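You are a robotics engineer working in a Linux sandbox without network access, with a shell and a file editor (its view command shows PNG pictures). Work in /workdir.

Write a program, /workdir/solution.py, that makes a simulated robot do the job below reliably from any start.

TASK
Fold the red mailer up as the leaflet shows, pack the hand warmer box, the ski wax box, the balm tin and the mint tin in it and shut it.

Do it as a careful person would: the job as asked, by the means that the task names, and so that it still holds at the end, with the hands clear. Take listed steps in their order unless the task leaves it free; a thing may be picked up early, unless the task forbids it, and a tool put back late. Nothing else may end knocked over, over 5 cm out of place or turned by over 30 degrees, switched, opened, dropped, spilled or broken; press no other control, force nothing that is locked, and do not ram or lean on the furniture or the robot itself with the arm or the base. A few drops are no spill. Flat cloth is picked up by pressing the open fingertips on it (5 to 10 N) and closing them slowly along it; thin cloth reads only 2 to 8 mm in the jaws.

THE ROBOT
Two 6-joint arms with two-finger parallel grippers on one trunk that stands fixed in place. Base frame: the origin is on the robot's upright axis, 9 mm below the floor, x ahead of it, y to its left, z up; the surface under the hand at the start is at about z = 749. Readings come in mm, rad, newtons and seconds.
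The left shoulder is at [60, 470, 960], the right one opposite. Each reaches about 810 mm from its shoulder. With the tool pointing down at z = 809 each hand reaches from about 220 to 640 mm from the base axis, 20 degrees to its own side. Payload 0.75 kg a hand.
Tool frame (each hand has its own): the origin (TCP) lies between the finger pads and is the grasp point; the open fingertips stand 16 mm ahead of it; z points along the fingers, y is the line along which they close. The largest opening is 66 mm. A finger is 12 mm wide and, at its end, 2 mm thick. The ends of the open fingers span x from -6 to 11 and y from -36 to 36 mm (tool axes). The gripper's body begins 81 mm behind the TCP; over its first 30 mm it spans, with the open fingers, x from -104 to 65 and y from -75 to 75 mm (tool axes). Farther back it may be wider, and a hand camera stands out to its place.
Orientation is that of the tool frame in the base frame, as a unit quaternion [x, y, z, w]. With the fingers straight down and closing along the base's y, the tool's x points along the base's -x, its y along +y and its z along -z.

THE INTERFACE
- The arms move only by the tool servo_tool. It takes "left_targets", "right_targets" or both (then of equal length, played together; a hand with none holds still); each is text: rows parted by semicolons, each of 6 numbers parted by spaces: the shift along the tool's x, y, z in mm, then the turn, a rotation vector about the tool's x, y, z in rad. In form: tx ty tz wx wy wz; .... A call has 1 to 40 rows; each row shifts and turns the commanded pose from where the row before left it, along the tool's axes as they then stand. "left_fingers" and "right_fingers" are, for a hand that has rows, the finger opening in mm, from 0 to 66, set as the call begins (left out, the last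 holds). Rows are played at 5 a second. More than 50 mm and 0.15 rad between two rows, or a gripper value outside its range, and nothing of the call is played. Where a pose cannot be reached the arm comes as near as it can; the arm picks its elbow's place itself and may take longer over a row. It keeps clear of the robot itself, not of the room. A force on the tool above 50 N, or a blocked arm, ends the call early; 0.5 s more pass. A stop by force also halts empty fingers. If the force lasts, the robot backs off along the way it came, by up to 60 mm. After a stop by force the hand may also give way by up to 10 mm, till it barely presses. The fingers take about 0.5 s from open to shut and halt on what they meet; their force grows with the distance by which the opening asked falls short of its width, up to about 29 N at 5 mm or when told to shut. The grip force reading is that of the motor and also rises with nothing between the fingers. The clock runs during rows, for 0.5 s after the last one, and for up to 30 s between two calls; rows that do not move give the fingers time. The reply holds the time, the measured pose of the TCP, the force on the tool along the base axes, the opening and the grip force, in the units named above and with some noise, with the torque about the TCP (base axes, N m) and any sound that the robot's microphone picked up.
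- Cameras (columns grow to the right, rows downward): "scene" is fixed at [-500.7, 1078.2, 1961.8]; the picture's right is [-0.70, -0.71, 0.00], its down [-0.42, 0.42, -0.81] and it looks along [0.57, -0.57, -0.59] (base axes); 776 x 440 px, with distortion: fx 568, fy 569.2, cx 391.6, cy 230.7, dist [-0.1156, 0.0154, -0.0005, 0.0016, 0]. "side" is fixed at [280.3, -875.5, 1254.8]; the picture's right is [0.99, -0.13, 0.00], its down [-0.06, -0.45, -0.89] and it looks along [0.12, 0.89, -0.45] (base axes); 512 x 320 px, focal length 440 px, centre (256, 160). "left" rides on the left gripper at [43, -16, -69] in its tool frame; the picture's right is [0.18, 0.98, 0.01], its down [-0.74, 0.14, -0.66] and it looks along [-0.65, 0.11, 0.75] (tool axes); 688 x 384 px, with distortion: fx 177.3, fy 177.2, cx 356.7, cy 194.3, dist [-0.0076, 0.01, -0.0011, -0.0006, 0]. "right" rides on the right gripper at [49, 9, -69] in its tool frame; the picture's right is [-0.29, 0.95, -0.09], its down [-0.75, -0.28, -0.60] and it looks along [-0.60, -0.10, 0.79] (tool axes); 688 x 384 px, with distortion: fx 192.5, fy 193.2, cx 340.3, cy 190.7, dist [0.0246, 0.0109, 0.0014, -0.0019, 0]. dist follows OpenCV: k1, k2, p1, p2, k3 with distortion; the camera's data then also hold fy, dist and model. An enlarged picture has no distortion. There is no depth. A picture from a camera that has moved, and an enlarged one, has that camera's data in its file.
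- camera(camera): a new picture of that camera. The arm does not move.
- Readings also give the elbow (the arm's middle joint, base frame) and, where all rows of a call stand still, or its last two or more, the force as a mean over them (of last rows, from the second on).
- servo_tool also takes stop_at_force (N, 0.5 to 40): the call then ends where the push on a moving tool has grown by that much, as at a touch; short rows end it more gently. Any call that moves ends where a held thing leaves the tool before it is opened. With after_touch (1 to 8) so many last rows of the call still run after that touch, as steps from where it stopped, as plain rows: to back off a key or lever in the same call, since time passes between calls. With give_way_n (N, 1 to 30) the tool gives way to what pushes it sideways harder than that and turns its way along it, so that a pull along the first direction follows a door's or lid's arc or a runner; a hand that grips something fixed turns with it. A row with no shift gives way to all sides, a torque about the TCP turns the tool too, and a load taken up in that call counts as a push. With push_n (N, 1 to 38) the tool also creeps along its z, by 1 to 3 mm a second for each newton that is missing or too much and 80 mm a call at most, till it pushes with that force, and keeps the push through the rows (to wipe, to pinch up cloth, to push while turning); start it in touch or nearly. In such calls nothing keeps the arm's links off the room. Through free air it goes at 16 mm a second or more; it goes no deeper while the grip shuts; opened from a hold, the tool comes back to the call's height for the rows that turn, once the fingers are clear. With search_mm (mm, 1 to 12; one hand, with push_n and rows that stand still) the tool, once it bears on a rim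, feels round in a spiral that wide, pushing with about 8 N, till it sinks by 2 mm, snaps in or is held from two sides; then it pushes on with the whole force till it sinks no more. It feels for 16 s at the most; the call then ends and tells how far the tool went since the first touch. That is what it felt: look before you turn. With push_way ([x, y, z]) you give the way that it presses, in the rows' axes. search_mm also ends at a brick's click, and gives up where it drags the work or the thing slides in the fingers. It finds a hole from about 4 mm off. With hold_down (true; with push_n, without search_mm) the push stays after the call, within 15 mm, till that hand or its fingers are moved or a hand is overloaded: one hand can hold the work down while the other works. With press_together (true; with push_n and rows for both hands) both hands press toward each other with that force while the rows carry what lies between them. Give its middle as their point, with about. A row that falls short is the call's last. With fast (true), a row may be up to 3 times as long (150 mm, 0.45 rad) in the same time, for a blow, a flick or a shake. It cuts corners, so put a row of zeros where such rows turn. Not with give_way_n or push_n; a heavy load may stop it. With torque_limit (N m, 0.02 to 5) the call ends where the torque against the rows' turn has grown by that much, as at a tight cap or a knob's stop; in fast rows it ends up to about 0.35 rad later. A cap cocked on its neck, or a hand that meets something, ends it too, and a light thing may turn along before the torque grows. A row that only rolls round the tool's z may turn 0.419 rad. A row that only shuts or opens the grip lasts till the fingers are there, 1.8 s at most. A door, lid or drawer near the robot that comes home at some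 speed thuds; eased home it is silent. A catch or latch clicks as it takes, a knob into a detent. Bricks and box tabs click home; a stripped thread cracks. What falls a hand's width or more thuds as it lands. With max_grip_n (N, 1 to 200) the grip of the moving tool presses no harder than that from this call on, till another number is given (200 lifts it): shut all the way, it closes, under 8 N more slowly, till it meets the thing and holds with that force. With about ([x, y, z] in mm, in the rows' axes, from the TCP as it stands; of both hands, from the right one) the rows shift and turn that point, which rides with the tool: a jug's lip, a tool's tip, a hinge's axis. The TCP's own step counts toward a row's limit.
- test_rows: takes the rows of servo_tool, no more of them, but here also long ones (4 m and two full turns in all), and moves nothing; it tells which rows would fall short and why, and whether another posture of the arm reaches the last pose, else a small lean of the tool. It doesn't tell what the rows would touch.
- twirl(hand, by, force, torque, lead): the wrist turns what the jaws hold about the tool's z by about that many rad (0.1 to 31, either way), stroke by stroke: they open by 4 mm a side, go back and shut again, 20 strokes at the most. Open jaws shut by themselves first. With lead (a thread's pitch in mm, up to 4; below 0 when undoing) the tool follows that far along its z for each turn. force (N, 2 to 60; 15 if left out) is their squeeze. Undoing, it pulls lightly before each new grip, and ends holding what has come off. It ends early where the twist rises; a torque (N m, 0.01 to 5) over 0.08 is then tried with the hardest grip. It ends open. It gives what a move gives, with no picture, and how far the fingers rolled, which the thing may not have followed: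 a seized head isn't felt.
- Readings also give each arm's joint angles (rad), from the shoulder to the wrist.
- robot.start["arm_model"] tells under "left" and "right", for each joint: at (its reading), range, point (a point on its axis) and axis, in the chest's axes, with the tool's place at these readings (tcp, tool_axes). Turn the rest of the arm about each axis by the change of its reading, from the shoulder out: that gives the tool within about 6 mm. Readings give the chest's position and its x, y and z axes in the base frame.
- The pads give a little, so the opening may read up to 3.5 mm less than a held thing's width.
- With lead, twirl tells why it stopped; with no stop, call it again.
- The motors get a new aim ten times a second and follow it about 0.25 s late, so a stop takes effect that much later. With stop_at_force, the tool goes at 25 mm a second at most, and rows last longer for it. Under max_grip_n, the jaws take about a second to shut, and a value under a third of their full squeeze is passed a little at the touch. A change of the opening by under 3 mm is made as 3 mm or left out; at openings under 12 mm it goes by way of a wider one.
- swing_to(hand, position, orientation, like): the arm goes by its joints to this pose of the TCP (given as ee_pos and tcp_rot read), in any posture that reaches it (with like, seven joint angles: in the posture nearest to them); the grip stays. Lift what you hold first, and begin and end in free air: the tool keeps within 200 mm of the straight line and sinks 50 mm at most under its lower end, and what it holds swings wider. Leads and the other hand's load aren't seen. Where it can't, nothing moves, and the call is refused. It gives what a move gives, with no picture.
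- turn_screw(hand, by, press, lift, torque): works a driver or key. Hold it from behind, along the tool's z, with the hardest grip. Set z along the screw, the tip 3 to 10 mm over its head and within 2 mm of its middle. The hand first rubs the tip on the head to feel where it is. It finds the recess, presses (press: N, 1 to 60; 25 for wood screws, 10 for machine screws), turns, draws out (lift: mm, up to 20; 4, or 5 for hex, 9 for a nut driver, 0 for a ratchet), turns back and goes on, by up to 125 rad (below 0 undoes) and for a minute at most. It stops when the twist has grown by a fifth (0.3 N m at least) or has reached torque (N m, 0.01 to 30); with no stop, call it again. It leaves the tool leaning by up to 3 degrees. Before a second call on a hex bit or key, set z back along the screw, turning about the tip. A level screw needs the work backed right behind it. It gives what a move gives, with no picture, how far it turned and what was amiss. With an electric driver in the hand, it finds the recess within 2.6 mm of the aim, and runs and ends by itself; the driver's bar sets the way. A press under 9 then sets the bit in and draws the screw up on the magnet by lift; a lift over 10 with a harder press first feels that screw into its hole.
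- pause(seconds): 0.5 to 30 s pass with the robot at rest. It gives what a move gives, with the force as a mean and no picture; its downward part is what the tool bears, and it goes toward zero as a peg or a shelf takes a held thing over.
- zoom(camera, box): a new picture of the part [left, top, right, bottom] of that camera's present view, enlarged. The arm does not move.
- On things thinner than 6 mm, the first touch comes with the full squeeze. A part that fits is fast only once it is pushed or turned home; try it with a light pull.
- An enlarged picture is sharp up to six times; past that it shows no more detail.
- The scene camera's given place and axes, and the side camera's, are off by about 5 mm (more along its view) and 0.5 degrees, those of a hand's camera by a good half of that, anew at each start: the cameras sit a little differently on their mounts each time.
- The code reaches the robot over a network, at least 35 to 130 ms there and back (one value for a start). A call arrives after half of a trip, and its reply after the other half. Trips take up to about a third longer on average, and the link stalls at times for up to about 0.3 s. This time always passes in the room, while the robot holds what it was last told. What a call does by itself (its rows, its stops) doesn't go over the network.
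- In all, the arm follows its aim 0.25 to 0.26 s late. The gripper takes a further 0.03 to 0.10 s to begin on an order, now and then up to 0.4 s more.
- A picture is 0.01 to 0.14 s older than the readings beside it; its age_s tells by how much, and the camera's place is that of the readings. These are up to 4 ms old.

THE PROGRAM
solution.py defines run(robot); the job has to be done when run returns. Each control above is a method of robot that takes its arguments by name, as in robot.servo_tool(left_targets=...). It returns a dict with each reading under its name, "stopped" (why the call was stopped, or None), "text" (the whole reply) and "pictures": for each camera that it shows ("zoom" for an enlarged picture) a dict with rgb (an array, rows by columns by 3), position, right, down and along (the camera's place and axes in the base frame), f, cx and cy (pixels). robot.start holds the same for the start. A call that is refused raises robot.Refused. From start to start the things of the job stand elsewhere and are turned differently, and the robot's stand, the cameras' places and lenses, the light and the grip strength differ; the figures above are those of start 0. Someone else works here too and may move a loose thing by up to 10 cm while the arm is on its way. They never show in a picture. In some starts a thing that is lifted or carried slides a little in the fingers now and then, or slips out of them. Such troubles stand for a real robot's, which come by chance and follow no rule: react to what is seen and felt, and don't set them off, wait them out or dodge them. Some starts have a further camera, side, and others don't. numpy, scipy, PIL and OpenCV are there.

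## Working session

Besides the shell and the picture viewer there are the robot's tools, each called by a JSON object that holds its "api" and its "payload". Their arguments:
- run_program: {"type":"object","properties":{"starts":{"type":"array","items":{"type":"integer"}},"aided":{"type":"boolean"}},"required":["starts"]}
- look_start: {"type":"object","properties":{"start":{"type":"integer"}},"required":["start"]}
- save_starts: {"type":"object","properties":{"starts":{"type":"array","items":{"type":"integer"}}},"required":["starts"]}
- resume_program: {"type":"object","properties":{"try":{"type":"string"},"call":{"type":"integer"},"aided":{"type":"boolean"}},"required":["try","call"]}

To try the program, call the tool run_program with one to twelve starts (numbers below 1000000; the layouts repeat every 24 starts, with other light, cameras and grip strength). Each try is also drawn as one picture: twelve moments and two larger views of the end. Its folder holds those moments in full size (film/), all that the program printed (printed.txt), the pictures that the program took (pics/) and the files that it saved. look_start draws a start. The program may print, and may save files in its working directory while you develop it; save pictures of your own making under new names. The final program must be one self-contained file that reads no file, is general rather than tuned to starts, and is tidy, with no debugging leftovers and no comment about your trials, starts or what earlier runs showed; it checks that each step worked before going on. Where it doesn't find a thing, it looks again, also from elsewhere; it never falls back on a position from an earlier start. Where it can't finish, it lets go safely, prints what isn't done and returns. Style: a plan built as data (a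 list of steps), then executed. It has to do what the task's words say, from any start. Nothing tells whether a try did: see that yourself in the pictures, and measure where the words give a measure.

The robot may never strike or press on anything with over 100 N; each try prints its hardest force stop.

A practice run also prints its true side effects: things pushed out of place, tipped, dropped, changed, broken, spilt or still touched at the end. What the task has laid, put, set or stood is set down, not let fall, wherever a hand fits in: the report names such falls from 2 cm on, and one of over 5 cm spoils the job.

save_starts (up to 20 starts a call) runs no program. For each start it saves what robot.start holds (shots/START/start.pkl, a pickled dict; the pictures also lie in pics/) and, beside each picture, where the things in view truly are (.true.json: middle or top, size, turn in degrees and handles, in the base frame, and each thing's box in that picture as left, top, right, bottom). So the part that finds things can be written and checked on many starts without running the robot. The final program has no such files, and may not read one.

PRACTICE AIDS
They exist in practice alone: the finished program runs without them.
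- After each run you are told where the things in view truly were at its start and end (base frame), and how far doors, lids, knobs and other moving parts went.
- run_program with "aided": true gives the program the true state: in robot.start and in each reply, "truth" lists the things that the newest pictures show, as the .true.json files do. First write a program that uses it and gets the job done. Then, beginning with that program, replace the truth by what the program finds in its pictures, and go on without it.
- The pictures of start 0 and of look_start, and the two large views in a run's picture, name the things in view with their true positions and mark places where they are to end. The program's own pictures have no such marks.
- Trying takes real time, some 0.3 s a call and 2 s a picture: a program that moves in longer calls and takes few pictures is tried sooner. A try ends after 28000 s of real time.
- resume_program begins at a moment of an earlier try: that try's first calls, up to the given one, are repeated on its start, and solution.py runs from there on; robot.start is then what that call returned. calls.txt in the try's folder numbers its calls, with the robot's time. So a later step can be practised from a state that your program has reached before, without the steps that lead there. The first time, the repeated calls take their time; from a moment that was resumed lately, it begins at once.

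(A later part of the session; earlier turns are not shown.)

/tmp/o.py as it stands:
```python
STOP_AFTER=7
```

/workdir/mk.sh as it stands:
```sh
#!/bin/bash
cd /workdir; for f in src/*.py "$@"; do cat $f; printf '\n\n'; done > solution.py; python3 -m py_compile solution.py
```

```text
truly, parts that move: red mailer right front ear turns from 90 (shut) to 0 (open) degrees: -0 at the start, -22.8 to 150.7 on the way, 89.4 at the end; red mailer right outer wall turns from 90 (shut) to 0 (open) degrees: -0 at the start, -0 to 90.4 on the way, 89.6 at the end; red mailer right wall top turns from 90 (shut) to 0 (open) degrees: -0 at the start, -0 to 99.3 on the way, 82.1 at the end; red mailer front wall turns from 90 (shut) to 0 (open) degrees: 0 at the start, 0 to 146.3 on the way, 89.1 at the end; red mailer right inner wall turns from 90 (shut) to 0 (open) degrees: -0 at the start, -0 to 108.3 on the way, 97.1 at the end; red mailer left inner wall turns from 90 (shut) to 0 (open) degrees: -0 at the start, -0 to 109 on the way, 91.7 at the end; red mailer left wall top turns from 90 (shut) to 0 (open) degrees: -0 at the start, -0.1 to 99.2 on the way, 87.6 at the end; red mailer left outer wall turns from 90 (shut) to 0 (open) degrees: -0 at the start, -2.8 to 90.4 on the way, 89.5 at the end
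While trying to clear the middle of the table: the balm tin has been moved.
The mailer is folded, packed and shut.

start 106: the program ran to its end; ended at 1683 s after 957 calls; force stops 0; side effects: none; picture: runs/094_start106/film.png
truly, at the start (base frame, mm): red mailer middle [364.0, -8.0, 745.0], turned -80.0 degrees; hand warmer box middle [419.0, 312.0, 752.0], turned -8.0 degrees; red mailer inside top [368.0, -7.0, 746.0], turned -80.0 degrees; ski wax box middle [263.0, -281.0, 752.0], turned -171.0 degrees; balm tin middle [536.0, -197.0, 752.0], turned 129.0 degrees; mint tin middle [465.0, 210.0, 752.0], turned 79.0 degrees; red mailer right front ear middle [306.0, -133.0, 745.0], turned to -0.0 degrees (shut 90.0, open 0.0); red mailer right outer wall middle [386.0, -128.0, 745.0], turned to -0.0 degrees (shut 90.0, open 0.0); red mailer right wall top middle [392.0, -160.0, 745.0], turned to -0.0 degrees (shut 90.0, open 0.0); red mailer right inner wall middle [397.0, -191.0, 745.0], turned to -0.0 degrees (shut 90.0, open 0.0); red mailer front wall middle [285.0, -22.0, 745.0], turned to 0.0 degrees (shut 90.0, open 0.0); red mailer right back ear middle [462.0, -104.0, 745.0], turned to 0.0 degrees (shut 90.0, open 0.0); red mailer back wall middle [443.0, 7.0, 745.0], turned to -0.0 degrees (shut 90.0, open 0.0); red mailer left front ear middle [265.0, 88.0, 745.0], turned to -0.0 degrees (shut 90.0, open 0.0); red mailer left outer wall middle [341.0, 113.0, 745.0], turned to -0.0 degrees (shut 90.0, open 0.0); red mailer left wall top middle [336.0, 145.0, 745.0], turned to -0.0 degrees (shut 90.0, open 0.0)
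truly, at the end (base frame, mm): red mailer middle [433.0, -42.0, 745.0], turned -111.0 degrees; hand warmer box middle [447.0, -20.0, 755.0], turned -21.0 degrees; red mailer inside top [437.0, -44.0, 746.0], turned -111.0 degrees; ski wax box middle [430.0, -78.0, 755.0], turned 158.0 degrees; balm tin middle [448.0, -19.0, 773.0], turned -106.0 degrees; mint tin middle [427.0, -76.0, 773.0], turned -21.0 degrees; red mailer right wall top middle [401.0, -127.0, 803.0], turned to 90.1 degrees (shut 90.0, open 0.0); red mailer right outer wall middle [400.0, -130.0, 774.0], turned to 89.5 degrees (shut 90.0, open 0.0); red mailer right back ear middle [427.0, -137.0, 772.0], turned to 89.4 degrees (shut 90.0, open 0.0); red mailer right inner wall middle [402.0, -123.0, 775.0], turned to 89.2 degrees (shut 90.0, open 0.0); red mailer right lid wing middle [404.0, -120.0, 779.0], turned to 88.9 degrees (shut 90.0, open 0.0); red mailer right front ear middle [373.0, -116.0, 773.0], turned to 89.4 degrees (shut 90.0, open 0.0); red mailer lid middle [433.0, -42.0, 800.0], turned to 91.3 degrees (shut 90.0, open 0.0); red mailer left front ear middle [438.0, 52.0, 773.0], turned to 89.4 degrees (shut 90.0, open 0.0); red mailer back wall middle [481.0, -61.0, 774.0], turned to 91.3 degrees (shut 90.0, open 0.0); red mailer left wall top middle [465.0, 42.0, 803.0], turned to 92.7 degrees (shut 90.0, open 0.0)
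truly, parts that move: red mailer right front ear turns from 90 (shut) to 0 (open) degrees: -0 at the start, -24.1 to 149.8 on the way, 89.4 at the end; red mailer right outer wall turns from 90 (shut) to 0 (open) degrees: -0 at the start, -1.4 to 90.6 on the way, 89.5 at the end; red mailer right wall top turns from 90 (shut) to 0 (open) degrees: -0 at the start, -0 to 104.2 on the way, 90.1 at the end; red mailer right inner wall turns from 90 (shut) to 0 (open) degrees: -0 at the start, -0 to 109.2 on the way, 89.2 at the end; red mailer front wall turns from 90 (shut) to 0 (open) degrees: 0 at the start, 0 to 146.2 on the way, 89.1 at the end; red mailer right back ear turns from 90 (shut) to 0 (open) degrees: 0 at the start, -1.6 to 133.6 on the way, 89.4 at the end; red mailer back wall turns from 90 (shut) to 0 (open) degrees: -0 at the start, -0 to 136.1 on the way, 91.3 at the end; red mailer left front ear turns from 90 (shut) to 0 (open) degrees: -0 at the start, -22.7 to 146.3 on the way, 89.4 at the end
While trying to fold the tuck flap and the lid's wings: a move was cut short: stopped in row 27 (left hand): the arm was blocked (hand on the robot's body).
The mailer is folded, packed and shut.

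start 107: the program ran to its end; ended at 1517 s after 886 calls; force stops 0; side effects: none; picture: runs/094_start107/film.png
truly, at the start (base frame, mm): red mailer middle [335.0, 147.0, 751.0], turned -79.0 degrees; hand warmer box middle [342.0, 409.0, 758.0], turned 14.0 degrees; red mailer inside top [339.0, 148.0, 753.0], turned -79.0 degrees; ski wax box middle [263.0, 518.0, 758.0], turned 47.0 degrees; balm tin middle [492.0, -212.0, 759.0], turned 122.0 degrees; mint tin middle [482.0, -99.0, 758.0], turned 121.0 degrees; red mailer right inner wall middle [371.0, -36.0, 751.0], turned to -0.0 degrees (shut 90.0, open 0.0); red mailer right wall top middle [365.0, -5.0, 751.0], turned to -0.0 degrees (shut 90.0, open 0.0); red mailer right outer wall middle [359.0, 27.0, 751.0], turned to -0.0 degrees (shut 90.0, open 0.0); red mailer right front ear middle [279.0, 21.0, 751.0], turned to -0.0 degrees (shut 90.0, open 0.0); red mailer right back ear middle [434.0, 52.0, 751.0], turned to 0.0 degrees (shut 90.0, open 0.0); red mailer front wall middle [256.0, 131.0, 751.0], turned to 0.0 degrees (shut 90.0, open 0.0); red mailer right lid wing middle [512.0, 77.0, 751.0], turned to 0.0 degrees (shut 90.0, open 0.0); red mailer back wall middle [414.0, 163.0, 751.0], turned to -0.0 degrees (shut 90.0, open 0.0); red mailer lid middle [491.0, 178.0, 751.0], turned to -0.0 degrees (shut 90.0, open 0.0); red mailer left inner wall middle [298.0, 329.0, 751.0], turned to -0.0 degrees (shut 90.0, open 0.0)
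truly, at the end (base frame, mm): red mailer middle [461.0, -58.0, 751.0], turned -111.0 degrees; hand warmer box middle [475.0, -33.0, 761.0], turned -21.0 degrees; red mailer inside top [465.0, -59.0, 753.0], turned -111.0 degrees; ski wax box middle [455.0, -91.0, 761.0], turned 159.0 degrees; balm tin middle [475.0, -38.0, 779.0], turned 105.0 degrees; mint tin middle [454.0, -93.0, 778.0], turned 160.0 degrees; red mailer right wall top middle [429.0, -142.0, 809.0], turned to 88.0 degrees (shut 90.0, open 0.0); red mailer right outer wall middle [428.0, -145.0, 780.0], turned to 89.5 degrees (shut 90.0, open 0.0); red mailer right back ear middle [456.0, -152.0, 778.0], turned to 89.4 degrees (shut 90.0, open 0.0); red mailer right front ear middle [402.0, -132.0, 779.0], turned to 89.4 degrees (shut 90.0, open 0.0); red mailer right inner wall middle [431.0, -139.0, 781.0], turned to 91.3 degrees (shut 90.0, open 0.0); red mailer right lid wing middle [433.0, -135.0, 786.0], turned to 88.9 degrees (shut 90.0, open 0.0); leaflet middle [693.0, 528.0, 882.0], turned -100.0 degrees; red mailer lid middle [461.0, -58.0, 807.0], turned to 91.4 degrees (shut 90.0, open 0.0); red mailer back wall middle [509.0, -76.0, 780.0], turned to 91.3 degrees (shut 90.0, open 0.0); red mailer front wall middle [412.0, -39.0, 780.0], turned to 89.1 degrees (shut 90.0, open 0.0)
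truly, parts that move: red mailer right inner wall turns from 90 (shut) to 0 (open) degrees: -0 at the start, -0 to 110.8 on the way, 91.3 at the end; red mailer right wall top turns from 90 (shut) to 0 (open) degrees: -0 at the start, -0 to 98.3 on the way, 88 at the end; red mailer right outer wall turns from 90 (shut) to 0 (open) degrees: -0 at the start, -0 to 90.4 on the way, 89.5 at the end; red mailer right front ear turns from 90 (shut) to 0 (open) degrees: -0 at the start, -20.6 to 146.5 on the way, 89.4 at the end; red mailer right back ear turns from 90 (shut) to 0 (open) degrees: 0 at the start, -3.5 to 131.2 on the way, 89.4 at the end; red mailer front wall turns from 90 (shut) to 0 (open) degrees: 0 at the start, 0 to 145.1 on the way, 89.1 at the end; red mailer right lid wing turns from 90 (shut) to 0 (open) degrees: 0 at the start, 0 to 111 on the way, 88.9 at the end; red mailer back wall turns from 90 (shut) to 0 (open) degrees: -0 at the start, -0 to 136.1 on the way, 91.3 at the end
The mailer is folded, packed and shut.

start 108: the program ran to its end; ended at 1586 s after 873 calls; force stops 0; side effects: none; picture: runs/094_start108/film.png
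truly, at the start (base frame, mm): red mailer middle [402.0, -147.0, 750.0], turned -100.0 degrees; hand warmer box middle [398.0, -443.0, 756.0], turned -63.0 degrees; red mailer inside top [405.0, -148.0, 751.0], turned -100.0 degrees; ski wax box middle [585.0, 220.0, 757.0], turned -52.0 degrees; balm tin middle [539.0, 125.0, 757.0], turned -98.0 degrees; mint tin middle [489.0, -369.0, 756.0], turned 67.0 degrees; red mailer right inner wall middle [368.0, -331.0, 750.0], turned to -0.0 degrees (shut 90.0, open 0.0); red mailer right wall top middle [373.0, -300.0, 750.0], turned to -0.0 degrees (shut 90.0, open 0.0); red mailer right outer wall middle [379.0, -268.0, 750.0], turned to -0.0 degrees (shut 90.0, open 0.0); red mailer right back ear middle [459.0, -272.0, 750.0], turned to 0.0 degrees (shut 90.0, open 0.0); red mailer right front ear middle [303.0, -244.0, 750.0], turned to -0.0 degrees (shut 90.0, open 0.0); red mailer right lid wing middle [540.0, -278.0, 750.0], turned to 0.0 degrees (shut 90.0, open 0.0); red mailer left front ear middle [344.0, -23.0, 750.0], turned to -0.0 degrees (shut 90.0, open 0.0); red mailer back wall middle [481.0, -162.0, 750.0], turned to -0.0 degrees (shut 90.0, open 0.0); red mailer front wall middle [323.0, -133.0, 750.0], turned to 0.0 degrees (shut 90.0, open 0.0); red mailer left inner wall middle [435.0, 36.0, 750.0], turned to -0.0 degrees (shut 90.0, open 0.0)
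truly, at the end (base frame, mm): red mailer middle [443.0, -43.0, 750.0], turned -114.0 degrees; hand warmer box middle [462.0, -21.0, 759.0], turned -23.0 degrees; red mailer inside top [446.0, -45.0, 751.0], turned -114.0 degrees; ski wax box middle [440.0, -79.0, 760.0], turned -25.0 degrees; balm tin middle [459.0, -17.0, 777.0], turned -107.0 degrees; mint tin middle [434.0, -75.0, 777.0], turned 156.0 degrees; red mailer right wall top middle [406.0, -125.0, 807.0], turned to 92.6 degrees (shut 90.0, open 0.0); red mailer right outer wall middle [405.0, -128.0, 779.0], turned to 89.5 degrees (shut 90.0, open 0.0); red mailer right back ear middle [432.0, -137.0, 777.0], turned to 89.4 degrees (shut 90.0, open 0.0); red mailer right inner wall middle [408.0, -122.0, 779.0], turned to 86.7 degrees (shut 90.0, open 0.0); red mailer right lid wing middle [410.0, -119.0, 784.0], turned to 88.9 degrees (shut 90.0, open 0.0); red mailer right front ear middle [379.0, -113.0, 778.0], turned to 89.4 degrees (shut 90.0, open 0.0); red mailer lid middle [443.0, -43.0, 805.0], turned to 91.3 degrees (shut 90.0, open 0.0); red mailer left front ear middle [452.0, 51.0, 778.0], turned to 89.4 degrees (shut 90.0, open 0.0); red mailer left wall top middle [479.0, 40.0, 807.0], turned to 93.5 degrees (shut 90.0, open 0.0)
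truly, parts that move: red mailer right inner wall turns from 90 (shut) to 0 (open) degrees: -0 at the start, -0 to 108.1 on the way, 86.7 at the end; red mailer right wall top turns from 90 (shut) to 0 (open) degrees: -0 at the start, -0.1 to 99.3 on the way, 92.6 at the end; red mailer right outer wall turns from 90 (shut) to 0 (open) degrees: -0 at the start, -0 to 90.4 on the way, 89.5 at the end; red mailer right back ear turns from 90 (shut) to 0 (open) degrees: 0 at the start, -1.6 to 125.1 on the way, 89.4 at the end; red mailer right front ear turns from 90 (shut) to 0 (open) degrees: -0 at the start, -21.8 to 155 on the way, 89.4 at the end; red mailer right lid wing turns from 90 (shut) to 0 (open) degrees: 0 at the start, 0 to 110.3 on the way, 88.9 at the end; red mailer left front ear turns from 90 (shut) to 0 (open) degrees: -0 at the start, -20.1 to 146.6 on the way, 89.4 at the end; red mailer back wall turns from 90 (shut) to 0 (open) degrees: -0 at the start, -0.1 to 136.1 on the way, 91.3 at the end
The mailer is folded, packed and shut.

start 109: the program ran to its end; ended at 583 s after 370 calls; force stops 5, the hardest at 79 N; side effects: none; picture: runs/094_start109/film.png
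truly, at the start (base frame, mm): red mailer middle [399.0, 8.0, 745.0], turned 43.0 degrees; hand warmer box middle [297.0, -314.0, 752.0], turned 112.0 degrees; red mailer inside top [396.0, 11.0, 747.0], turned 43.0 degrees; ski wax box middle [517.0, -161.0, 753.0], turned 125.0 degrees; balm tin middle [326.0, 296.0, 753.0], turned -17.0 degrees; mint tin middle [264.0, 383.0, 753.0], turned -67.0 degrees; red mailer lid middle [290.0, 125.0, 745.0], turned to -0.0 degrees (shut 90.0, open 0.0); red mailer right lid wing middle [365.0, 195.0, 745.0], turned to 0.0 degrees (shut 90.0, open 0.0); red mailer left front ear middle [371.0, -126.0, 745.0], turned to -0.0 degrees (shut 90.0, open 0.0); red mailer tuck flap middle [238.0, 179.0, 745.0], turned to -0.0 degrees (shut 90.0, open 0.0); red mailer left outer wall middle [310.0, -75.0, 745.0], turned to -0.0 degrees (shut 90.0, open 0.0); red mailer left wall top middle [286.0, -98.0, 745.0], turned to -0.0 degrees (shut 90.0, open 0.0); red mailer back wall middle [344.0, 67.0, 745.0], turned to -0.0 degrees (shut 90.0, open 0.0); red mailer left inner wall middle [263.0, -119.0, 745.0], turned to -0.0 degrees (shut 90.0, open 0.0); red mailer right back ear middle [427.0, 143.0, 745.0], turned to 0.0 degrees (shut 90.0, open 0.0); red mailer left back ear middle [263.0, -11.0, 745.0], turned to 0.0 degrees (shut 90.0, open 0.0)
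truly, at the end (base frame, mm): red mailer middle [390.0, 72.0, 745.0], turned -176.0 degrees; hand warmer box middle [297.0, -314.0, 752.0], turned 112.0 degrees; red mailer inside top [390.0, 68.0, 747.0], turned -176.0 degrees; ski wax box middle [420.0, -413.0, 753.0], turned -180.0 degrees; balm tin middle [323.0, 409.0, 753.0], turned 119.0 degrees; mint tin middle [425.0, 412.0, 753.0], turned -180.0 degrees; leaflet middle [609.0, 425.0, 876.0], turned -60.0 degrees; red mailer tuck flap middle [405.0, -161.0, 753.0], turned to 17.0 degrees (shut 90.0, open 0.0); red mailer right front ear middle [275.0, 144.0, 755.0], turned to 25.2 degrees (shut 90.0, open 0.0); red mailer front wall middle [385.0, 152.0, 745.0], turned to 0.4 degrees (shut 90.0, open 0.0); red mailer left front ear middle [497.0, 158.0, 746.0], turned to 0.6 degrees (shut 90.0, open 0.0); red mailer right lid wing middle [297.0, -94.0, 745.0], turned to 0.1 degrees (shut 90.0, open 0.0); red mailer lid middle [400.0, -87.0, 745.0], turned to -0.3 degrees (shut 90.0, open 0.0); red mailer right outer wall middle [268.0, 64.0, 745.0], turned to 0.2 degrees (shut 90.0, open 0.0); red mailer right wall top middle [236.0, 62.0, 746.0], turned to 0.5 degrees (shut 90.0, open 0.0)
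truly, parts that move: red mailer lid turns from 90 (shut) to 0 (open) degrees: -0 at the start, -2 to 0.1 on the way, -0.3 at the end; red mailer right lid wing turns from 90 (shut) to 0 (open) degrees: 0 at the start, 0 to 0.1 on the way, 0.1 at the end; red mailer left front ear turns from 90 (shut) to 0 (open) degrees: -0 at the start, -0 to 0.8 on the way, 0.6 at the end; red mailer tuck flap turns from 90 (shut) to 0 (open) degrees: -0 at the start, -0 to 49.9 on the way, 17 at the end; red mailer left outer wall turns from 90 (shut) to 0 (open) degrees: -0 at the start, -0.1 to 0.8 on the way, -0.1 at the end; red mailer left wall top turns from 90 (shut) to 0 (open) degrees: -0 at the start, -0 to 0.3 on the way, 0.1 at the end; red mailer back wall turns from 90 (shut) to 0 (open) degrees: -0 at the start, -0.2 to 0.5 on the way, 0.1 at the end; red mailer left inner wall turns from 90 (shut) to 0 (open) degrees: -0 at the start, -0 to 0.2 on the way, 0.1 at the end
While trying to find the mailer and the things to pack: the left hand finds no place to look from.
While trying to fold the front wall up: the fingers missed the card.
While trying to fold the front wall up: a move was cut short: stopped in row 6 (right hand): the force on the tool passed its limit at 69 N (the readings are from after the stop).
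While trying to fold the front wall up: a move was cut short: stopped in row 6 (right hand): the force on the tool passed its limit at 71 N (the readings are from after the stop).
While trying to fold the front wall up: a move was cut short: stopped in row 6 (right hand): the force on the tool passed its limit at 79 N (the readings are from after the stop).
While trying to fold the front wall up: a move was cut short: stopped in row 6 (right hand): the force on the tool passed its limit at 67 N (the readings are from after the stop).
While trying to fold the front wall up: a move was cut short: stopped in row 6 (right hand): the force on the tool passed its limit at 75 N (the readings are from after the stop).
Not done: fold the front wall up; fold the back wall up; fold the left ears in; fold the right ears in; raise the right side wall and roll it in; raise the left side wall and roll it in; pack the hand warmer box; pack the ski wax box; pack the balm tin; pack the mint tin; fold the tuck flap and the lid's wings; shut the lid.

start 110: the program ran to its end; ended at 1615 s after 914 calls; force stops 0; side effects: none; picture: runs/094_start110/film.png
truly, at the start (base frame, mm): red mailer middle [357.0, 6.0, 735.0], turned -93.0 degrees; hand warmer box middle [453.0, -316.0, 741.0], turned -24.0 degrees; red mailer inside top [361.0, 6.0, 736.0], turned -93.0 degrees; ski wax box middle [340.0, -300.0, 742.0], turned 87.0 degrees; balm tin middle [326.0, 293.0, 742.0], turned -116.0 degrees; mint tin middle [445.0, 304.0, 742.0], turned -64.0 degrees; red mailer left inner wall middle [366.0, 192.0, 735.0], turned to -0.0 degrees (shut 90.0, open 0.0); red mailer left wall top middle [364.0, 161.0, 735.0], turned to -0.0 degrees (shut 90.0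, open 0.0); red mailer left outer wall middle [363.0, 128.0, 735.0], turned to -0.0 degrees (shut 90.0, open 0.0); red mailer left back ear middle [441.0, 115.0, 735.0], turned to 0.0 degrees (shut 90.0, open 0.0); red mailer left front ear middle [283.0, 122.0, 735.0], turned to -0.0 degrees (shut 90.0, open 0.0); red mailer right inner wall middle [349.0, -180.0, 735.0], turned to -0.0 degrees (shut 90.0, open 0.0); red mailer right wall top middle [350.0, -149.0, 735.0], turned to -0.0 degrees (shut 90.0, open 0.0); red mailer right outer wall middle [351.0, -116.0, 735.0], turned to -0.0 degrees (shut 90.0, open 0.0); red mailer right front ear middle [273.0, -103.0, 735.0], turned to -0.0 degrees (shut 90.0, open 0.0); red mailer left lid wing middle [521.0, 102.0, 735.0], turned to 0.0 degrees (shut 90.0, open 0.0)
truly, at the end (base frame, mm): red mailer middle [442.0, -61.0, 735.0], turned -107.0 degrees; hand warmer box middle [460.0, -36.0, 744.0], turned 164.0 degrees; red mailer inside top [446.0, -62.0, 736.0], turned -107.0 degrees; ski wax box middle [443.0, -96.0, 745.0], turned -18.0 degrees; balm tin middle [457.0, -31.0, 761.0], turned 145.0 degrees; mint tin middle [440.0, -92.0, 763.0], turned -18.0 degrees; red mailer right wall top middle [417.0, -147.0, 793.0], turned to 91.6 degrees (shut 90.0, open 0.0); red mailer right outer wall middle [416.0, -151.0, 764.0], turned to 89.5 degrees (shut 90.0, open 0.0); red mailer right front ear middle [388.0, -139.0, 763.0], turned to 89.4 degrees (shut 90.0, open 0.0); red mailer right inner wall middle [418.0, -144.0, 764.0], turned to 87.7 degrees (shut 90.0, open 0.0); red mailer right lid wing middle [420.0, -140.0, 769.0], turned to 88.9 degrees (shut 90.0, open 0.0); red mailer right back ear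 middle [444.0, -155.0, 762.0], turned to 89.5 degrees (shut 90.0, open 0.0); red mailer lid middle [443.0, -61.0, 790.0], turned to 91.3 degrees (shut 90.0, open 0.0); red mailer front wall middle [393.0, -46.0, 763.0], turned to 89.1 degrees (shut 90.0, open 0.0); red mailer tuck flap middle [396.0, -47.0, 763.0], turned to 88.2 degrees (shut 90.0, open 0.0); red mailer back wall middle [491.0, -76.0, 764.0], turned to 91.3 degrees (shut 90.0, open 0.0)
truly, parts that move: red mailer left inner wall turns from 90 (shut) to 0 (open) degrees: -0 at the start, -0 to 100.4 on the way, 88.6 at the end; red mailer left wall top turns from 90 (shut) to 0 (open) degrees: -0 at the start, -0.1 to 99.6 on the way, 90.7 at the end; red mailer left outer wall turns from 90 (shut) to 0 (open) degrees: -0 at the start, -1.9 to 90.4 on the way, 89.5 at the end; red mailer left back ear turns from 90 (shut) to 0 (open) degrees: 0 at the start, -1.4 to 131.1 on the way, 89.4 at the end; red mailer left front ear turns from 90 (shut) to 0 (open) degrees: -0 at the start, -18.6 to 157.8 on the way, 89.4 at the end; red mailer right inner wall turns from 90 (shut) to 0 (open) degrees: -0 at the start, -0 to 102.9 on the way, 87.7 at the end; red mailer right wall top turns from 90 (shut) to 0 (open) degrees: -0 at the start, -0 to 101.1 on the way, 91.6 at the end; red mailer right outer wall turns from 90 (shut) to 0 (open) degrees: -0 at the start, -0.1 to 90.4 on the way, 89.5 at the end
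The mailer is folded, packed and shut.

start 111: the program ran to its end; ended at 1519 s after 861 calls; force stops 0; side effects: none; picture: runs/094_start111/film.png
truly, at the start (base frame, mm): red mailer middle [325.0, -63.0, 736.0], turned -113.0 degrees; hand warmer box middle [367.0, -431.0, 743.0], turned -36.0 degrees; red mailer inside top [328.0, -64.0, 737.0], turned -113.0 degrees; ski wax box middle [307.0, 280.0, 744.0], turned -142.0 degrees; balm tin middle [231.0, 129.0, 743.0], turned 82.0 degrees; mint tin middle [435.0, -314.0, 742.0], turned 136.0 degrees; red mailer left outer wall middle [374.0, 50.0, 736.0], turned to -0.0 degrees (shut 90.0, open 0.0); red mailer left wall top middle [387.0, 79.0, 736.0], turned to -0.0 degrees (shut 90.0, open 0.0); red mailer left front ear middle [297.0, 72.0, 736.0], turned to -0.0 degrees (shut 90.0, open 0.0); red mailer left inner wall middle [399.0, 108.0, 736.0], turned to -0.0 degrees (shut 90.0, open 0.0); red mailer left back ear middle [442.0, 9.0, 736.0], turned to 0.0 degrees (shut 90.0, open 0.0); red mailer front wall middle [251.0, -31.0, 736.0], turned to 0.0 degrees (shut 90.0, open 0.0); red mailer back wall middle [399.0, -95.0, 736.0], turned to -0.0 degrees (shut 90.0, open 0.0); red mailer right back ear middle [353.0, -197.0, 736.0], turned to 0.0 degrees (shut 90.0, open 0.0); red mailer left lid wing middle [512.0, -32.0, 736.0], turned to 0.0 degrees (shut 90.0, open 0.0); red mailer right lid wing middle [430.0, -221.0, 736.0], turned to 0.0 degrees (shut 90.0, open 0.0)
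truly, at the end (base frame, mm): red mailer middle [445.0, -50.0, 736.0], turned -113.0 degrees; hand warmer box middle [461.0, -27.0, 746.0], turned -23.0 degrees; red mailer inside top [448.0, -52.0, 737.0], turned -113.0 degrees; ski wax box middle [438.0, -81.0, 747.0], turned 155.0 degrees; balm tin middle [460.0, -28.0, 763.0], turned 70.0 degrees; mint tin middle [436.0, -82.0, 765.0], turned -24.0 degrees; red mailer right wall top middle [409.0, -133.0, 794.0], turned to 93.6 degrees (shut 90.0, open 0.0); red mailer right outer wall middle [408.0, -136.0, 765.0], turned to 89.5 degrees (shut 90.0, open 0.0); red mailer right back ear middle [435.0, -144.0, 763.0], turned to 89.5 degrees (shut 90.0, open 0.0); red mailer right inner wall middle [410.0, -129.0, 765.0], turned to 85.6 degrees (shut 90.0, open 0.0); red mailer right lid wing middle [413.0, -126.0, 771.0], turned to 88.9 degrees (shut 90.0, open 0.0); red mailer right front ear middle [382.0, -121.0, 764.0], turned to 89.4 degrees (shut 90.0, open 0.0); leaflet middle [629.0, 233.0, 867.0], turned -78.0 degrees; red mailer lid middle [445.0, -50.0, 792.0], turned to 91.4 degrees (shut 90.0, open 0.0); red mailer left front ear middle [453.0, 44.0, 764.0], turned to 89.4 degrees (shut 90.0, open 0.0); red mailer back wall middle [491.0, -70.0, 765.0], turned to 91.3 degrees (shut 90.0, open 0.0)
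truly, parts that move: red mailer left outer wall turns from 90 (shut) to 0 (open) degrees: -0 at the start, -2 to 90.4 on the way, 89.5 at the end; red mailer left wall top turns from 90 (shut) to 0 (open) degrees: -0 at the start, -0 to 99.3 on the way, 87.1 at the end; red mailer left front ear turns from 90 (shut) to 0 (open) degrees: -0 at the start, -24.1 to 150.7 on the way, 89.4 at the end; red mailer left inner wall turns from 90 (shut) to 0 (open) degrees: -0 at the start, -0 to 106.4 on the way, 92.3 at the end; red mailer left back ear turns from 90 (shut) to 0 (open) degrees: 0 at the start, -1.3 to 132 on the way, 89.4 at the end; red mailer front wall turns from 90 (shut) to 0 (open) degrees: 0 at the start, -0.2 to 146.2 on the way, 89.1 at the end; red mailer back wall turns from 90 (shut) to 0 (open) degrees: -0 at the start, -0.1 to 136 on the way, 91.3 at the end; red mailer right back ear turns from 90 (shut) to 0 (open) degrees: 0 at the start, -0.5 to 134.4 on the way, 89.5 at the end
The mailer is folded, packed and shut.

start 112: the program ran to its end; ended at 1487 s after 853 calls; force stops 0; side effects: none; picture: runs/094_start112/film.png
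truly, at the start (base frame, mm): red mailer middle [315.0, -32.0, 733.0], turned -66.0 degrees; hand warmer box middle [335.0, 385.0, 740.0], turned -29.0 degrees; red mailer inside top [319.0, -30.0, 735.0], turned -66.0 degrees; ski wax box middle [444.0, -364.0, 741.0], turned -51.0 degrees; balm tin middle [597.0, -126.0, 740.0], turned -103.0 degrees; mint tin middle [362.0, 195.0, 740.0], turned 164.0 degrees; red mailer left lid wing middle [419.0, 127.0, 733.0], turned to 0.0 degrees (shut 90.0, open 0.0); red mailer left back ear middle [341.0, 103.0, 733.0], turned to 0.0 degrees (shut 90.0, open 0.0); red mailer lid middle [461.0, 33.0, 733.0], turned to -0.0 degrees (shut 90.0, open 0.0); red mailer left wall top middle [252.0, 109.0, 733.0], turned to -0.0 degrees (shut 90.0, open 0.0); red mailer left outer wall middle [265.0, 80.0, 733.0], turned to -0.0 degrees (shut 90.0, open 0.0); red mailer left inner wall middle [239.0, 138.0, 733.0], turned to -0.0 degrees (shut 90.0, open 0.0); red mailer back wall middle [389.0, 1.0, 733.0], turned to -0.0 degrees (shut 90.0, open 0.0); red mailer tuck flap middle [529.0, 64.0, 733.0], turned to -0.0 degrees (shut 90.0, open 0.0); red mailer right outer wall middle [365.0, -144.0, 733.0], turned to -0.0 degrees (shut 90.0, open 0.0); red mailer right front ear middle [289.0, -167.0, 733.0], turned to -0.0 degrees (shut 90.0, open 0.0)
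truly, at the end (base frame, mm): red mailer middle [444.0, -64.0, 733.0], turned -112.0 degrees; hand warmer box middle [459.0, -39.0, 743.0], turned 156.0 degrees; red mailer inside top [447.0, -65.0, 735.0], turned -112.0 degrees; ski wax box middle [437.0, -97.0, 744.0], turned 158.0 degrees; balm tin middle [460.0, -40.0, 761.0], turned -121.0 degrees; mint tin middle [437.0, -96.0, 762.0], turned 158.0 degrees; red mailer right wall top middle [410.0, -147.0, 791.0], turned to 90.7 degrees (shut 90.0, open 0.0); leaflet middle [636.0, 346.0, 864.0], turned -102.0 degrees; red mailer right outer wall middle [408.0, -150.0, 762.0], turned to 89.5 degrees (shut 90.0, open 0.0); red mailer right back ear middle [436.0, -158.0, 760.0], turned to 89.4 degrees (shut 90.0, open 0.0); red mailer right inner wall middle [411.0, -144.0, 763.0], turned to 88.6 degrees (shut 90.0, open 0.0); red mailer right lid wing middle [413.0, -140.0, 768.0], turned to 88.9 degrees (shut 90.0, open 0.0); red mailer right front ear middle [382.0, -136.0, 761.0], turned to 89.4 degrees (shut 90.0, open 0.0); red mailer lid middle [444.0, -64.0, 789.0], turned to 91.3 degrees (shut 90.0, open 0.0); red mailer back wall middle [491.0, -83.0, 762.0], turned to 91.3 degrees (shut 90.0, open 0.0); red mailer tuck flap middle [398.0, -45.0, 761.0], turned to 88.2 degrees (shut 90.0, open 0.0)
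truly, parts that move: red mailer left lid wing turns from 90 (shut) to 0 (open) degrees: 0 at the start, 0 to 110.6 on the way, 88.9 at the end; red mailer left back ear turns from 90 (shut) to 0 (open) degrees: 0 at the start, -1.3 to 132.5 on the way, 89.5 at the end; red mailer lid turns from 90 (shut) to 0 (open) degrees: -0 at the start, -0.3 to 91.4 on the way, 91.3 at the end; red mailer left wall top turns from 90 (shut) to 0 (open) degrees: -0 at the start, -0 to 99.6 on the way, 94.8 at the end; red mailer left outer wall turns from 90 (shut) to 0 (open) degrees: -0 at the start, -0 to 90.4 on the way, 89.5 at the end; red mailer left inner wall turns from 90 (shut) to 0 (open) degrees: -0 at the start, -0 to 109.4 on the way, 84.5 at the end; red mailer back wall turns from 90 (shut) to 0 (open) degrees: -0 at the start, -0.1 to 136.2 on the way, 91.3 at the end; red mailer tuck flap turns from 90 (shut) to 0 (open) degrees: -0 at the start, -0 to 118.2 on the way, 88.2 at the end
The mailer is folded, packed and shut.

start 117: the program ran to its end; ended at 1682 s after 922 calls; force stops 0; side effects: none; picture: runs/094_start117/film.png
truly, at the start (base frame, mm): red mailer middle [491.0, -148.0, 738.0], turned 90.0 degrees; hand warmer box middle [374.0, -428.0, 746.0], turned 107.0 degrees; red mailer inside top [487.0, -148.0, 740.0], turned 90.0 degrees; ski wax box middle [422.0, 155.0, 746.0], turned 58.0 degrees; balm tin middle [612.0, 227.0, 746.0], turned -142.0 degrees; mint tin middle [511.0, -485.0, 745.0], turned -179.0 degrees; red mailer right lid wing middle [331.0, -45.0, 738.0], turned to 0.0 degrees (shut 90.0, open 0.0); red mailer right back ear middle [411.0, -36.0, 738.0], turned to 0.0 degrees (shut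 90.0, open 0.0); red mailer right inner wall middle [490.0, 39.0, 738.0], turned to -0.0 degrees (shut 90.0, open 0.0); red mailer right wall top middle [490.0, 7.0, 738.0], turned to -0.0 degrees (shut 90.0, open 0.0); red mailer left inner wall middle [492.0, -334.0, 738.0], turned to -0.0 degrees (shut 90.0, open 0.0); red mailer left wall top middle [492.0, -302.0, 738.0], turned to -0.0 degrees (shut 90.0, open 0.0); red mailer right outer wall middle [490.0, -25.0, 738.0], turned to -0.0 degrees (shut 90.0, open 0.0); red mailer left back ear middle [413.0, -260.0, 738.0], turned to 0.0 degrees (shut 90.0, open 0.0); red mailer left outer wall middle [492.0, -270.0, 738.0], turned to -0.0 degrees (shut 90.0, open 0.0); red mailer left lid wing middle [332.0, -252.0, 738.0], turned to 0.0 degrees (shut 90.0, open 0.0)
truly, at the end (base frame, mm): red mailer middle [453.0, -53.0, 738.0], turned -108.0 degrees; hand warmer box middle [467.0, -27.0, 749.0], turned 162.0 degrees; red mailer inside top [457.0, -54.0, 740.0], turned -108.0 degrees; ski wax box middle [452.0, -87.0, 749.0], turned 162.0 degrees; balm tin middle [467.0, -28.0, 766.0], turned 114.0 degrees; mint tin middle [451.0, -83.0, 767.0], turned -18.0 degrees; red mailer right wall top middle [426.0, -139.0, 796.0], turned to 94.8 degrees (shut 90.0, open 0.0); red mailer right outer wall middle [425.0, -142.0, 768.0], turned to 89.5 degrees (shut 90.0, open 0.0); red mailer right front ear middle [398.0, -130.0, 766.0], turned to 89.4 degrees (shut 90.0, open 0.0); red mailer right inner wall middle [427.0, -135.0, 768.0], turned to 84.5 degrees (shut 90.0, open 0.0); red mailer right lid wing middle [429.0, -132.0, 773.0], turned to 88.8 degrees (shut 90.0, open 0.0); red mailer right back ear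 middle [453.0, -147.0, 765.0], turned to 89.5 degrees (shut 90.0, open 0.0); red mailer lid middle [453.0, -53.0, 794.0], turned to 91.4 degrees (shut 90.0, open 0.0); red mailer front wall middle [404.0, -37.0, 767.0], turned to 89.1 degrees (shut 90.0, open 0.0); red mailer tuck flap middle [407.0, -38.0, 766.0], turned to 88.2 degrees (shut 90.0, open 0.0); red mailer back wall middle [502.0, -68.0, 768.0], turned to 91.3 degrees (shut 90.0, open 0.0)
truly, parts that move: red mailer right lid wing turns from 90 (shut) to 0 (open) degrees: 0 at the start, 0 to 110.6 on the way, 88.8 at the end; red mailer right back ear turns from 90 (shut) to 0 (open) degrees: 0 at the start, -0.3 to 133.8 on the way, 89.5 at the end; red mailer right inner wall turns from 90 (shut) to 0 (open) degrees: -0 at the start, -0 to 109.6 on the way, 84.5 at the end; red mailer right wall top turns from 90 (shut) to 0 (open) degrees: -0 at the start, -0 to 102.5 on the way, 94.8 at the end; red mailer left inner wall turns from 90 (shut) to 0 (open) degrees: -0 at the start, -0 to 109.3 on the way, 85.3 at the end; red mailer left wall top turns from 90 (shut) to 0 (open) degrees: -0 at the start, -0 to 103.9 on the way, 94 at the end; red mailer right outer wall turns from 90 (shut) to 0 (open) degrees: -0 at the start, -0.4 to 90.4 on the way, 89.5 at the end; red mailer left back ear turns from 90 (shut) to 0 (open) degrees: 0 at the start, -1.4 to 133.1 on the way, 89.5 at the end
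While trying to shut the lid: the lid's wings have not gone in.
The mailer is folded, packed and shut.

start 118: the program ran to its end; ended at 1808 s after 988 calls; force stops 0; side effects: none; picture: runs/094_start118/film.png
truly, at the start (base frame, mm): red mailer middle [445.0, -32.0, 749.0], turned 108.0 degrees; hand warmer box middle [353.0, 248.0, 756.0], turned -103.0 degrees; red mailer inside top [441.0, -34.0, 751.0], turned 108.0 degrees; ski wax box middle [617.0, -139.0, 757.0], turned 48.0 degrees; balm tin middle [431.0, 345.0, 757.0], turned 101.0 degrees; mint tin middle [356.0, -359.0, 756.0], turned -155.0 degrees; red mailer right inner wall middle [387.0, 145.0, 749.0], turned to -0.0 degrees (shut 90.0, open 0.0); red mailer right wall top middle [397.0, 115.0, 749.0], turned to -0.0 degrees (shut 90.0, open 0.0); red mailer right back ear middle [335.0, 50.0, 749.0], turned to 0.0 degrees (shut 90.0, open 0.0); red mailer right outer wall middle [407.0, 84.0, 749.0], turned to -0.0 degrees (shut 90.0, open 0.0); red mailer right lid wing middle [261.0, 16.0, 749.0], turned to 0.0 degrees (shut 90.0, open 0.0); red mailer left lid wing middle [325.0, -180.0, 749.0], turned to 0.0 degrees (shut 90.0, open 0.0); red mailer right front ear middle [485.0, 99.0, 749.0], turned to -0.0 degrees (shut 90.0, open 0.0); red mailer lid middle [293.0, -82.0, 749.0], turned to -0.0 degrees (shut 90.0, open 0.0); red mailer left back ear middle [404.0, -164.0, 749.0], turned to 0.0 degrees (shut 90.0, open 0.0); red mailer back wall middle [368.0, -57.0, 749.0], turned to -0.0 degrees (shut 90.0, open 0.0)
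truly, at the end (base frame, mm): red mailer middle [447.0, -54.0, 749.0], turned -109.0 degrees; hand warmer box middle [460.0, -29.0, 759.0], turned -20.0 degrees; red mailer inside top [451.0, -55.0, 751.0], turned -109.0 degrees; ski wax box middle [443.0, -88.0, 760.0], turned 161.0 degrees; balm tin middle [461.0, -30.0, 777.0], turned -108.0 degrees; mint tin middle [440.0, -83.0, 777.0], turned -20.0 degrees; red mailer right wall top middle [417.0, -139.0, 807.0], turned to 88.4 degrees (shut 90.0, open 0.0); red mailer right outer wall middle [416.0, -142.0, 779.0], turned to 89.5 degrees (shut 90.0, open 0.0); red mailer right back ear middle [444.0, -148.0, 776.0], turned to 89.4 degrees (shut 90.0, open 0.0); red mailer right inner wall middle [418.0, -135.0, 779.0], turned to 90.9 degrees (shut 90.0, open 0.0); red mailer right front ear middle [389.0, -129.0, 777.0], turned to 89.4 degrees (shut 90.0, open 0.0); red mailer right lid wing middle [421.0, -132.0, 784.0], turned to 88.9 degrees (shut 90.0, open 0.0); red mailer lid middle [447.0, -54.0, 805.0], turned to 91.4 degrees (shut 90.0, open 0.0); red mailer back wall middle [495.0, -70.0, 778.0], turned to 91.2 degrees (shut 90.0, open 0.0); leaflet middle [709.0, 280.0, 880.0], turned -93.0 degrees; red mailer front wall middle [398.0, -37.0, 778.0], turned to 89.2 degrees (shut 90.0, open 0.0)
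truly, parts that move: red mailer right inner wall turns from 90 (shut) to 0 (open) degrees: -0 at the start, -0 to 108.6 on the way, 90.9 at the end; red mailer right wall top turns from 90 (shut) to 0 (open) degrees: -0 at the start, -0 to 101.1 on the way, 88.4 at the end; red mailer right back ear turns from 90 (shut) to 0 (open) degrees: 0 at the start, -6.4 to 130.6 on the way, 89.4 at the end; red mailer right outer wall turns from 90 (shut) to 0 (open) degrees: -0 at the start, -0 to 90.4 on the way, 89.5 at the end; red mailer right lid wing turns from 90 (shut) to 0 (open) degrees: 0 at the start, 0 to 109.2 on the way, 88.9 at the end; red mailer left lid wing turns from 90 (shut) to 0 (open) degrees: 0 at the start, 0 to 111.3 on the way, 88.7 at the end; red mailer right front ear turns from 90 (shut) to 0 (open) degrees: -0 at the start, -24.8 to 146.9 on the way, 89.4 at the end; red mailer lid turns from 90 (shut) to 0 (open) degrees: -0 at the start, -2.4 to 91.4 on the way, 91.4 at the end
While trying to pack the mint tin: the mint tin has been moved.
The mailer is folded, packed and shut.
```

```bash
cd /workdir; ./mk.sh exp/dev3.py /tmp/o.py; sed -n '/def calibrate/,/def glance/p' src/45_sight*; sed -n '/def survey/,/^    def [a-z]*_/p' src/50_survey* | head -30
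```

```text
    def calibrate(self, count=11):
        """Find the arms' errors, the table's height and the blank's place from pictures of the blank from all round."""
        expected, views, hands = self.unknowns(), [], sorted(HANDS, key=lambda hand: -SIDE[hand] * self.box[1, 3])
        x, spread = expected.copy(), np.r_[20, 20, 3, 8, np.zeros(46)]
        for hand in hands:
            self.withdraw(OTHER[hand])
            spread[ERRORS[hand]] = ERROR_SPREAD
            free, own = np.flatnonzero(spread), []
            known = np.diag(spread[free] ** -2.0) + sum(self.equations(view, x, free)[0] for view in views)
            rough = np.r_[spread[:3] * (not views), np.zeros(47)]
            rough[ERRORS[hand]][[0, 3, 4, 5]] = 3
            for k in range(count):
                outlooks = self.outlooks(hand, apply(self.box, (0, 60, 0)), 25, 90 if k < 2 else 40)
                own.append(self.visit(hand, outlooks, lambda view: self.gain(view, x, free, known), 12))
                self.learn_colours(own, x, 5 if k else 25)
                if k < 3:
                    x = self.search(own, x, expected, rough, 700)[1]
                x, known, agreed = self.fit(views[::3] + own, x, expected, spread, (12, 8, 5, 3, 2)[3 * (k > 4):])
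                self.adopt(x)
            views += own
        x, known, agreed = self.fit(views, x, expected, spread, (4, 2, 2))
        if agreed < 0.8:
            raise Trouble("the pictures of the flat mailer do not agree")
        self.adopt(x)
        self.seen = x
        return views

    def glance(self, hand):
    def survey(self):
        """Learn the arms' errors and where everything is."""
        self.find_blank(self.robot.start["pictures"])
        views = self.calibrate()[::2] + self.look_round()
        self.find_goods(views)
        self.map_table(views)
        self.mind_things()
        for good in sorted(self.goods, key=lambda good: good.pose[1, 3]):
            self.spot(good)
```

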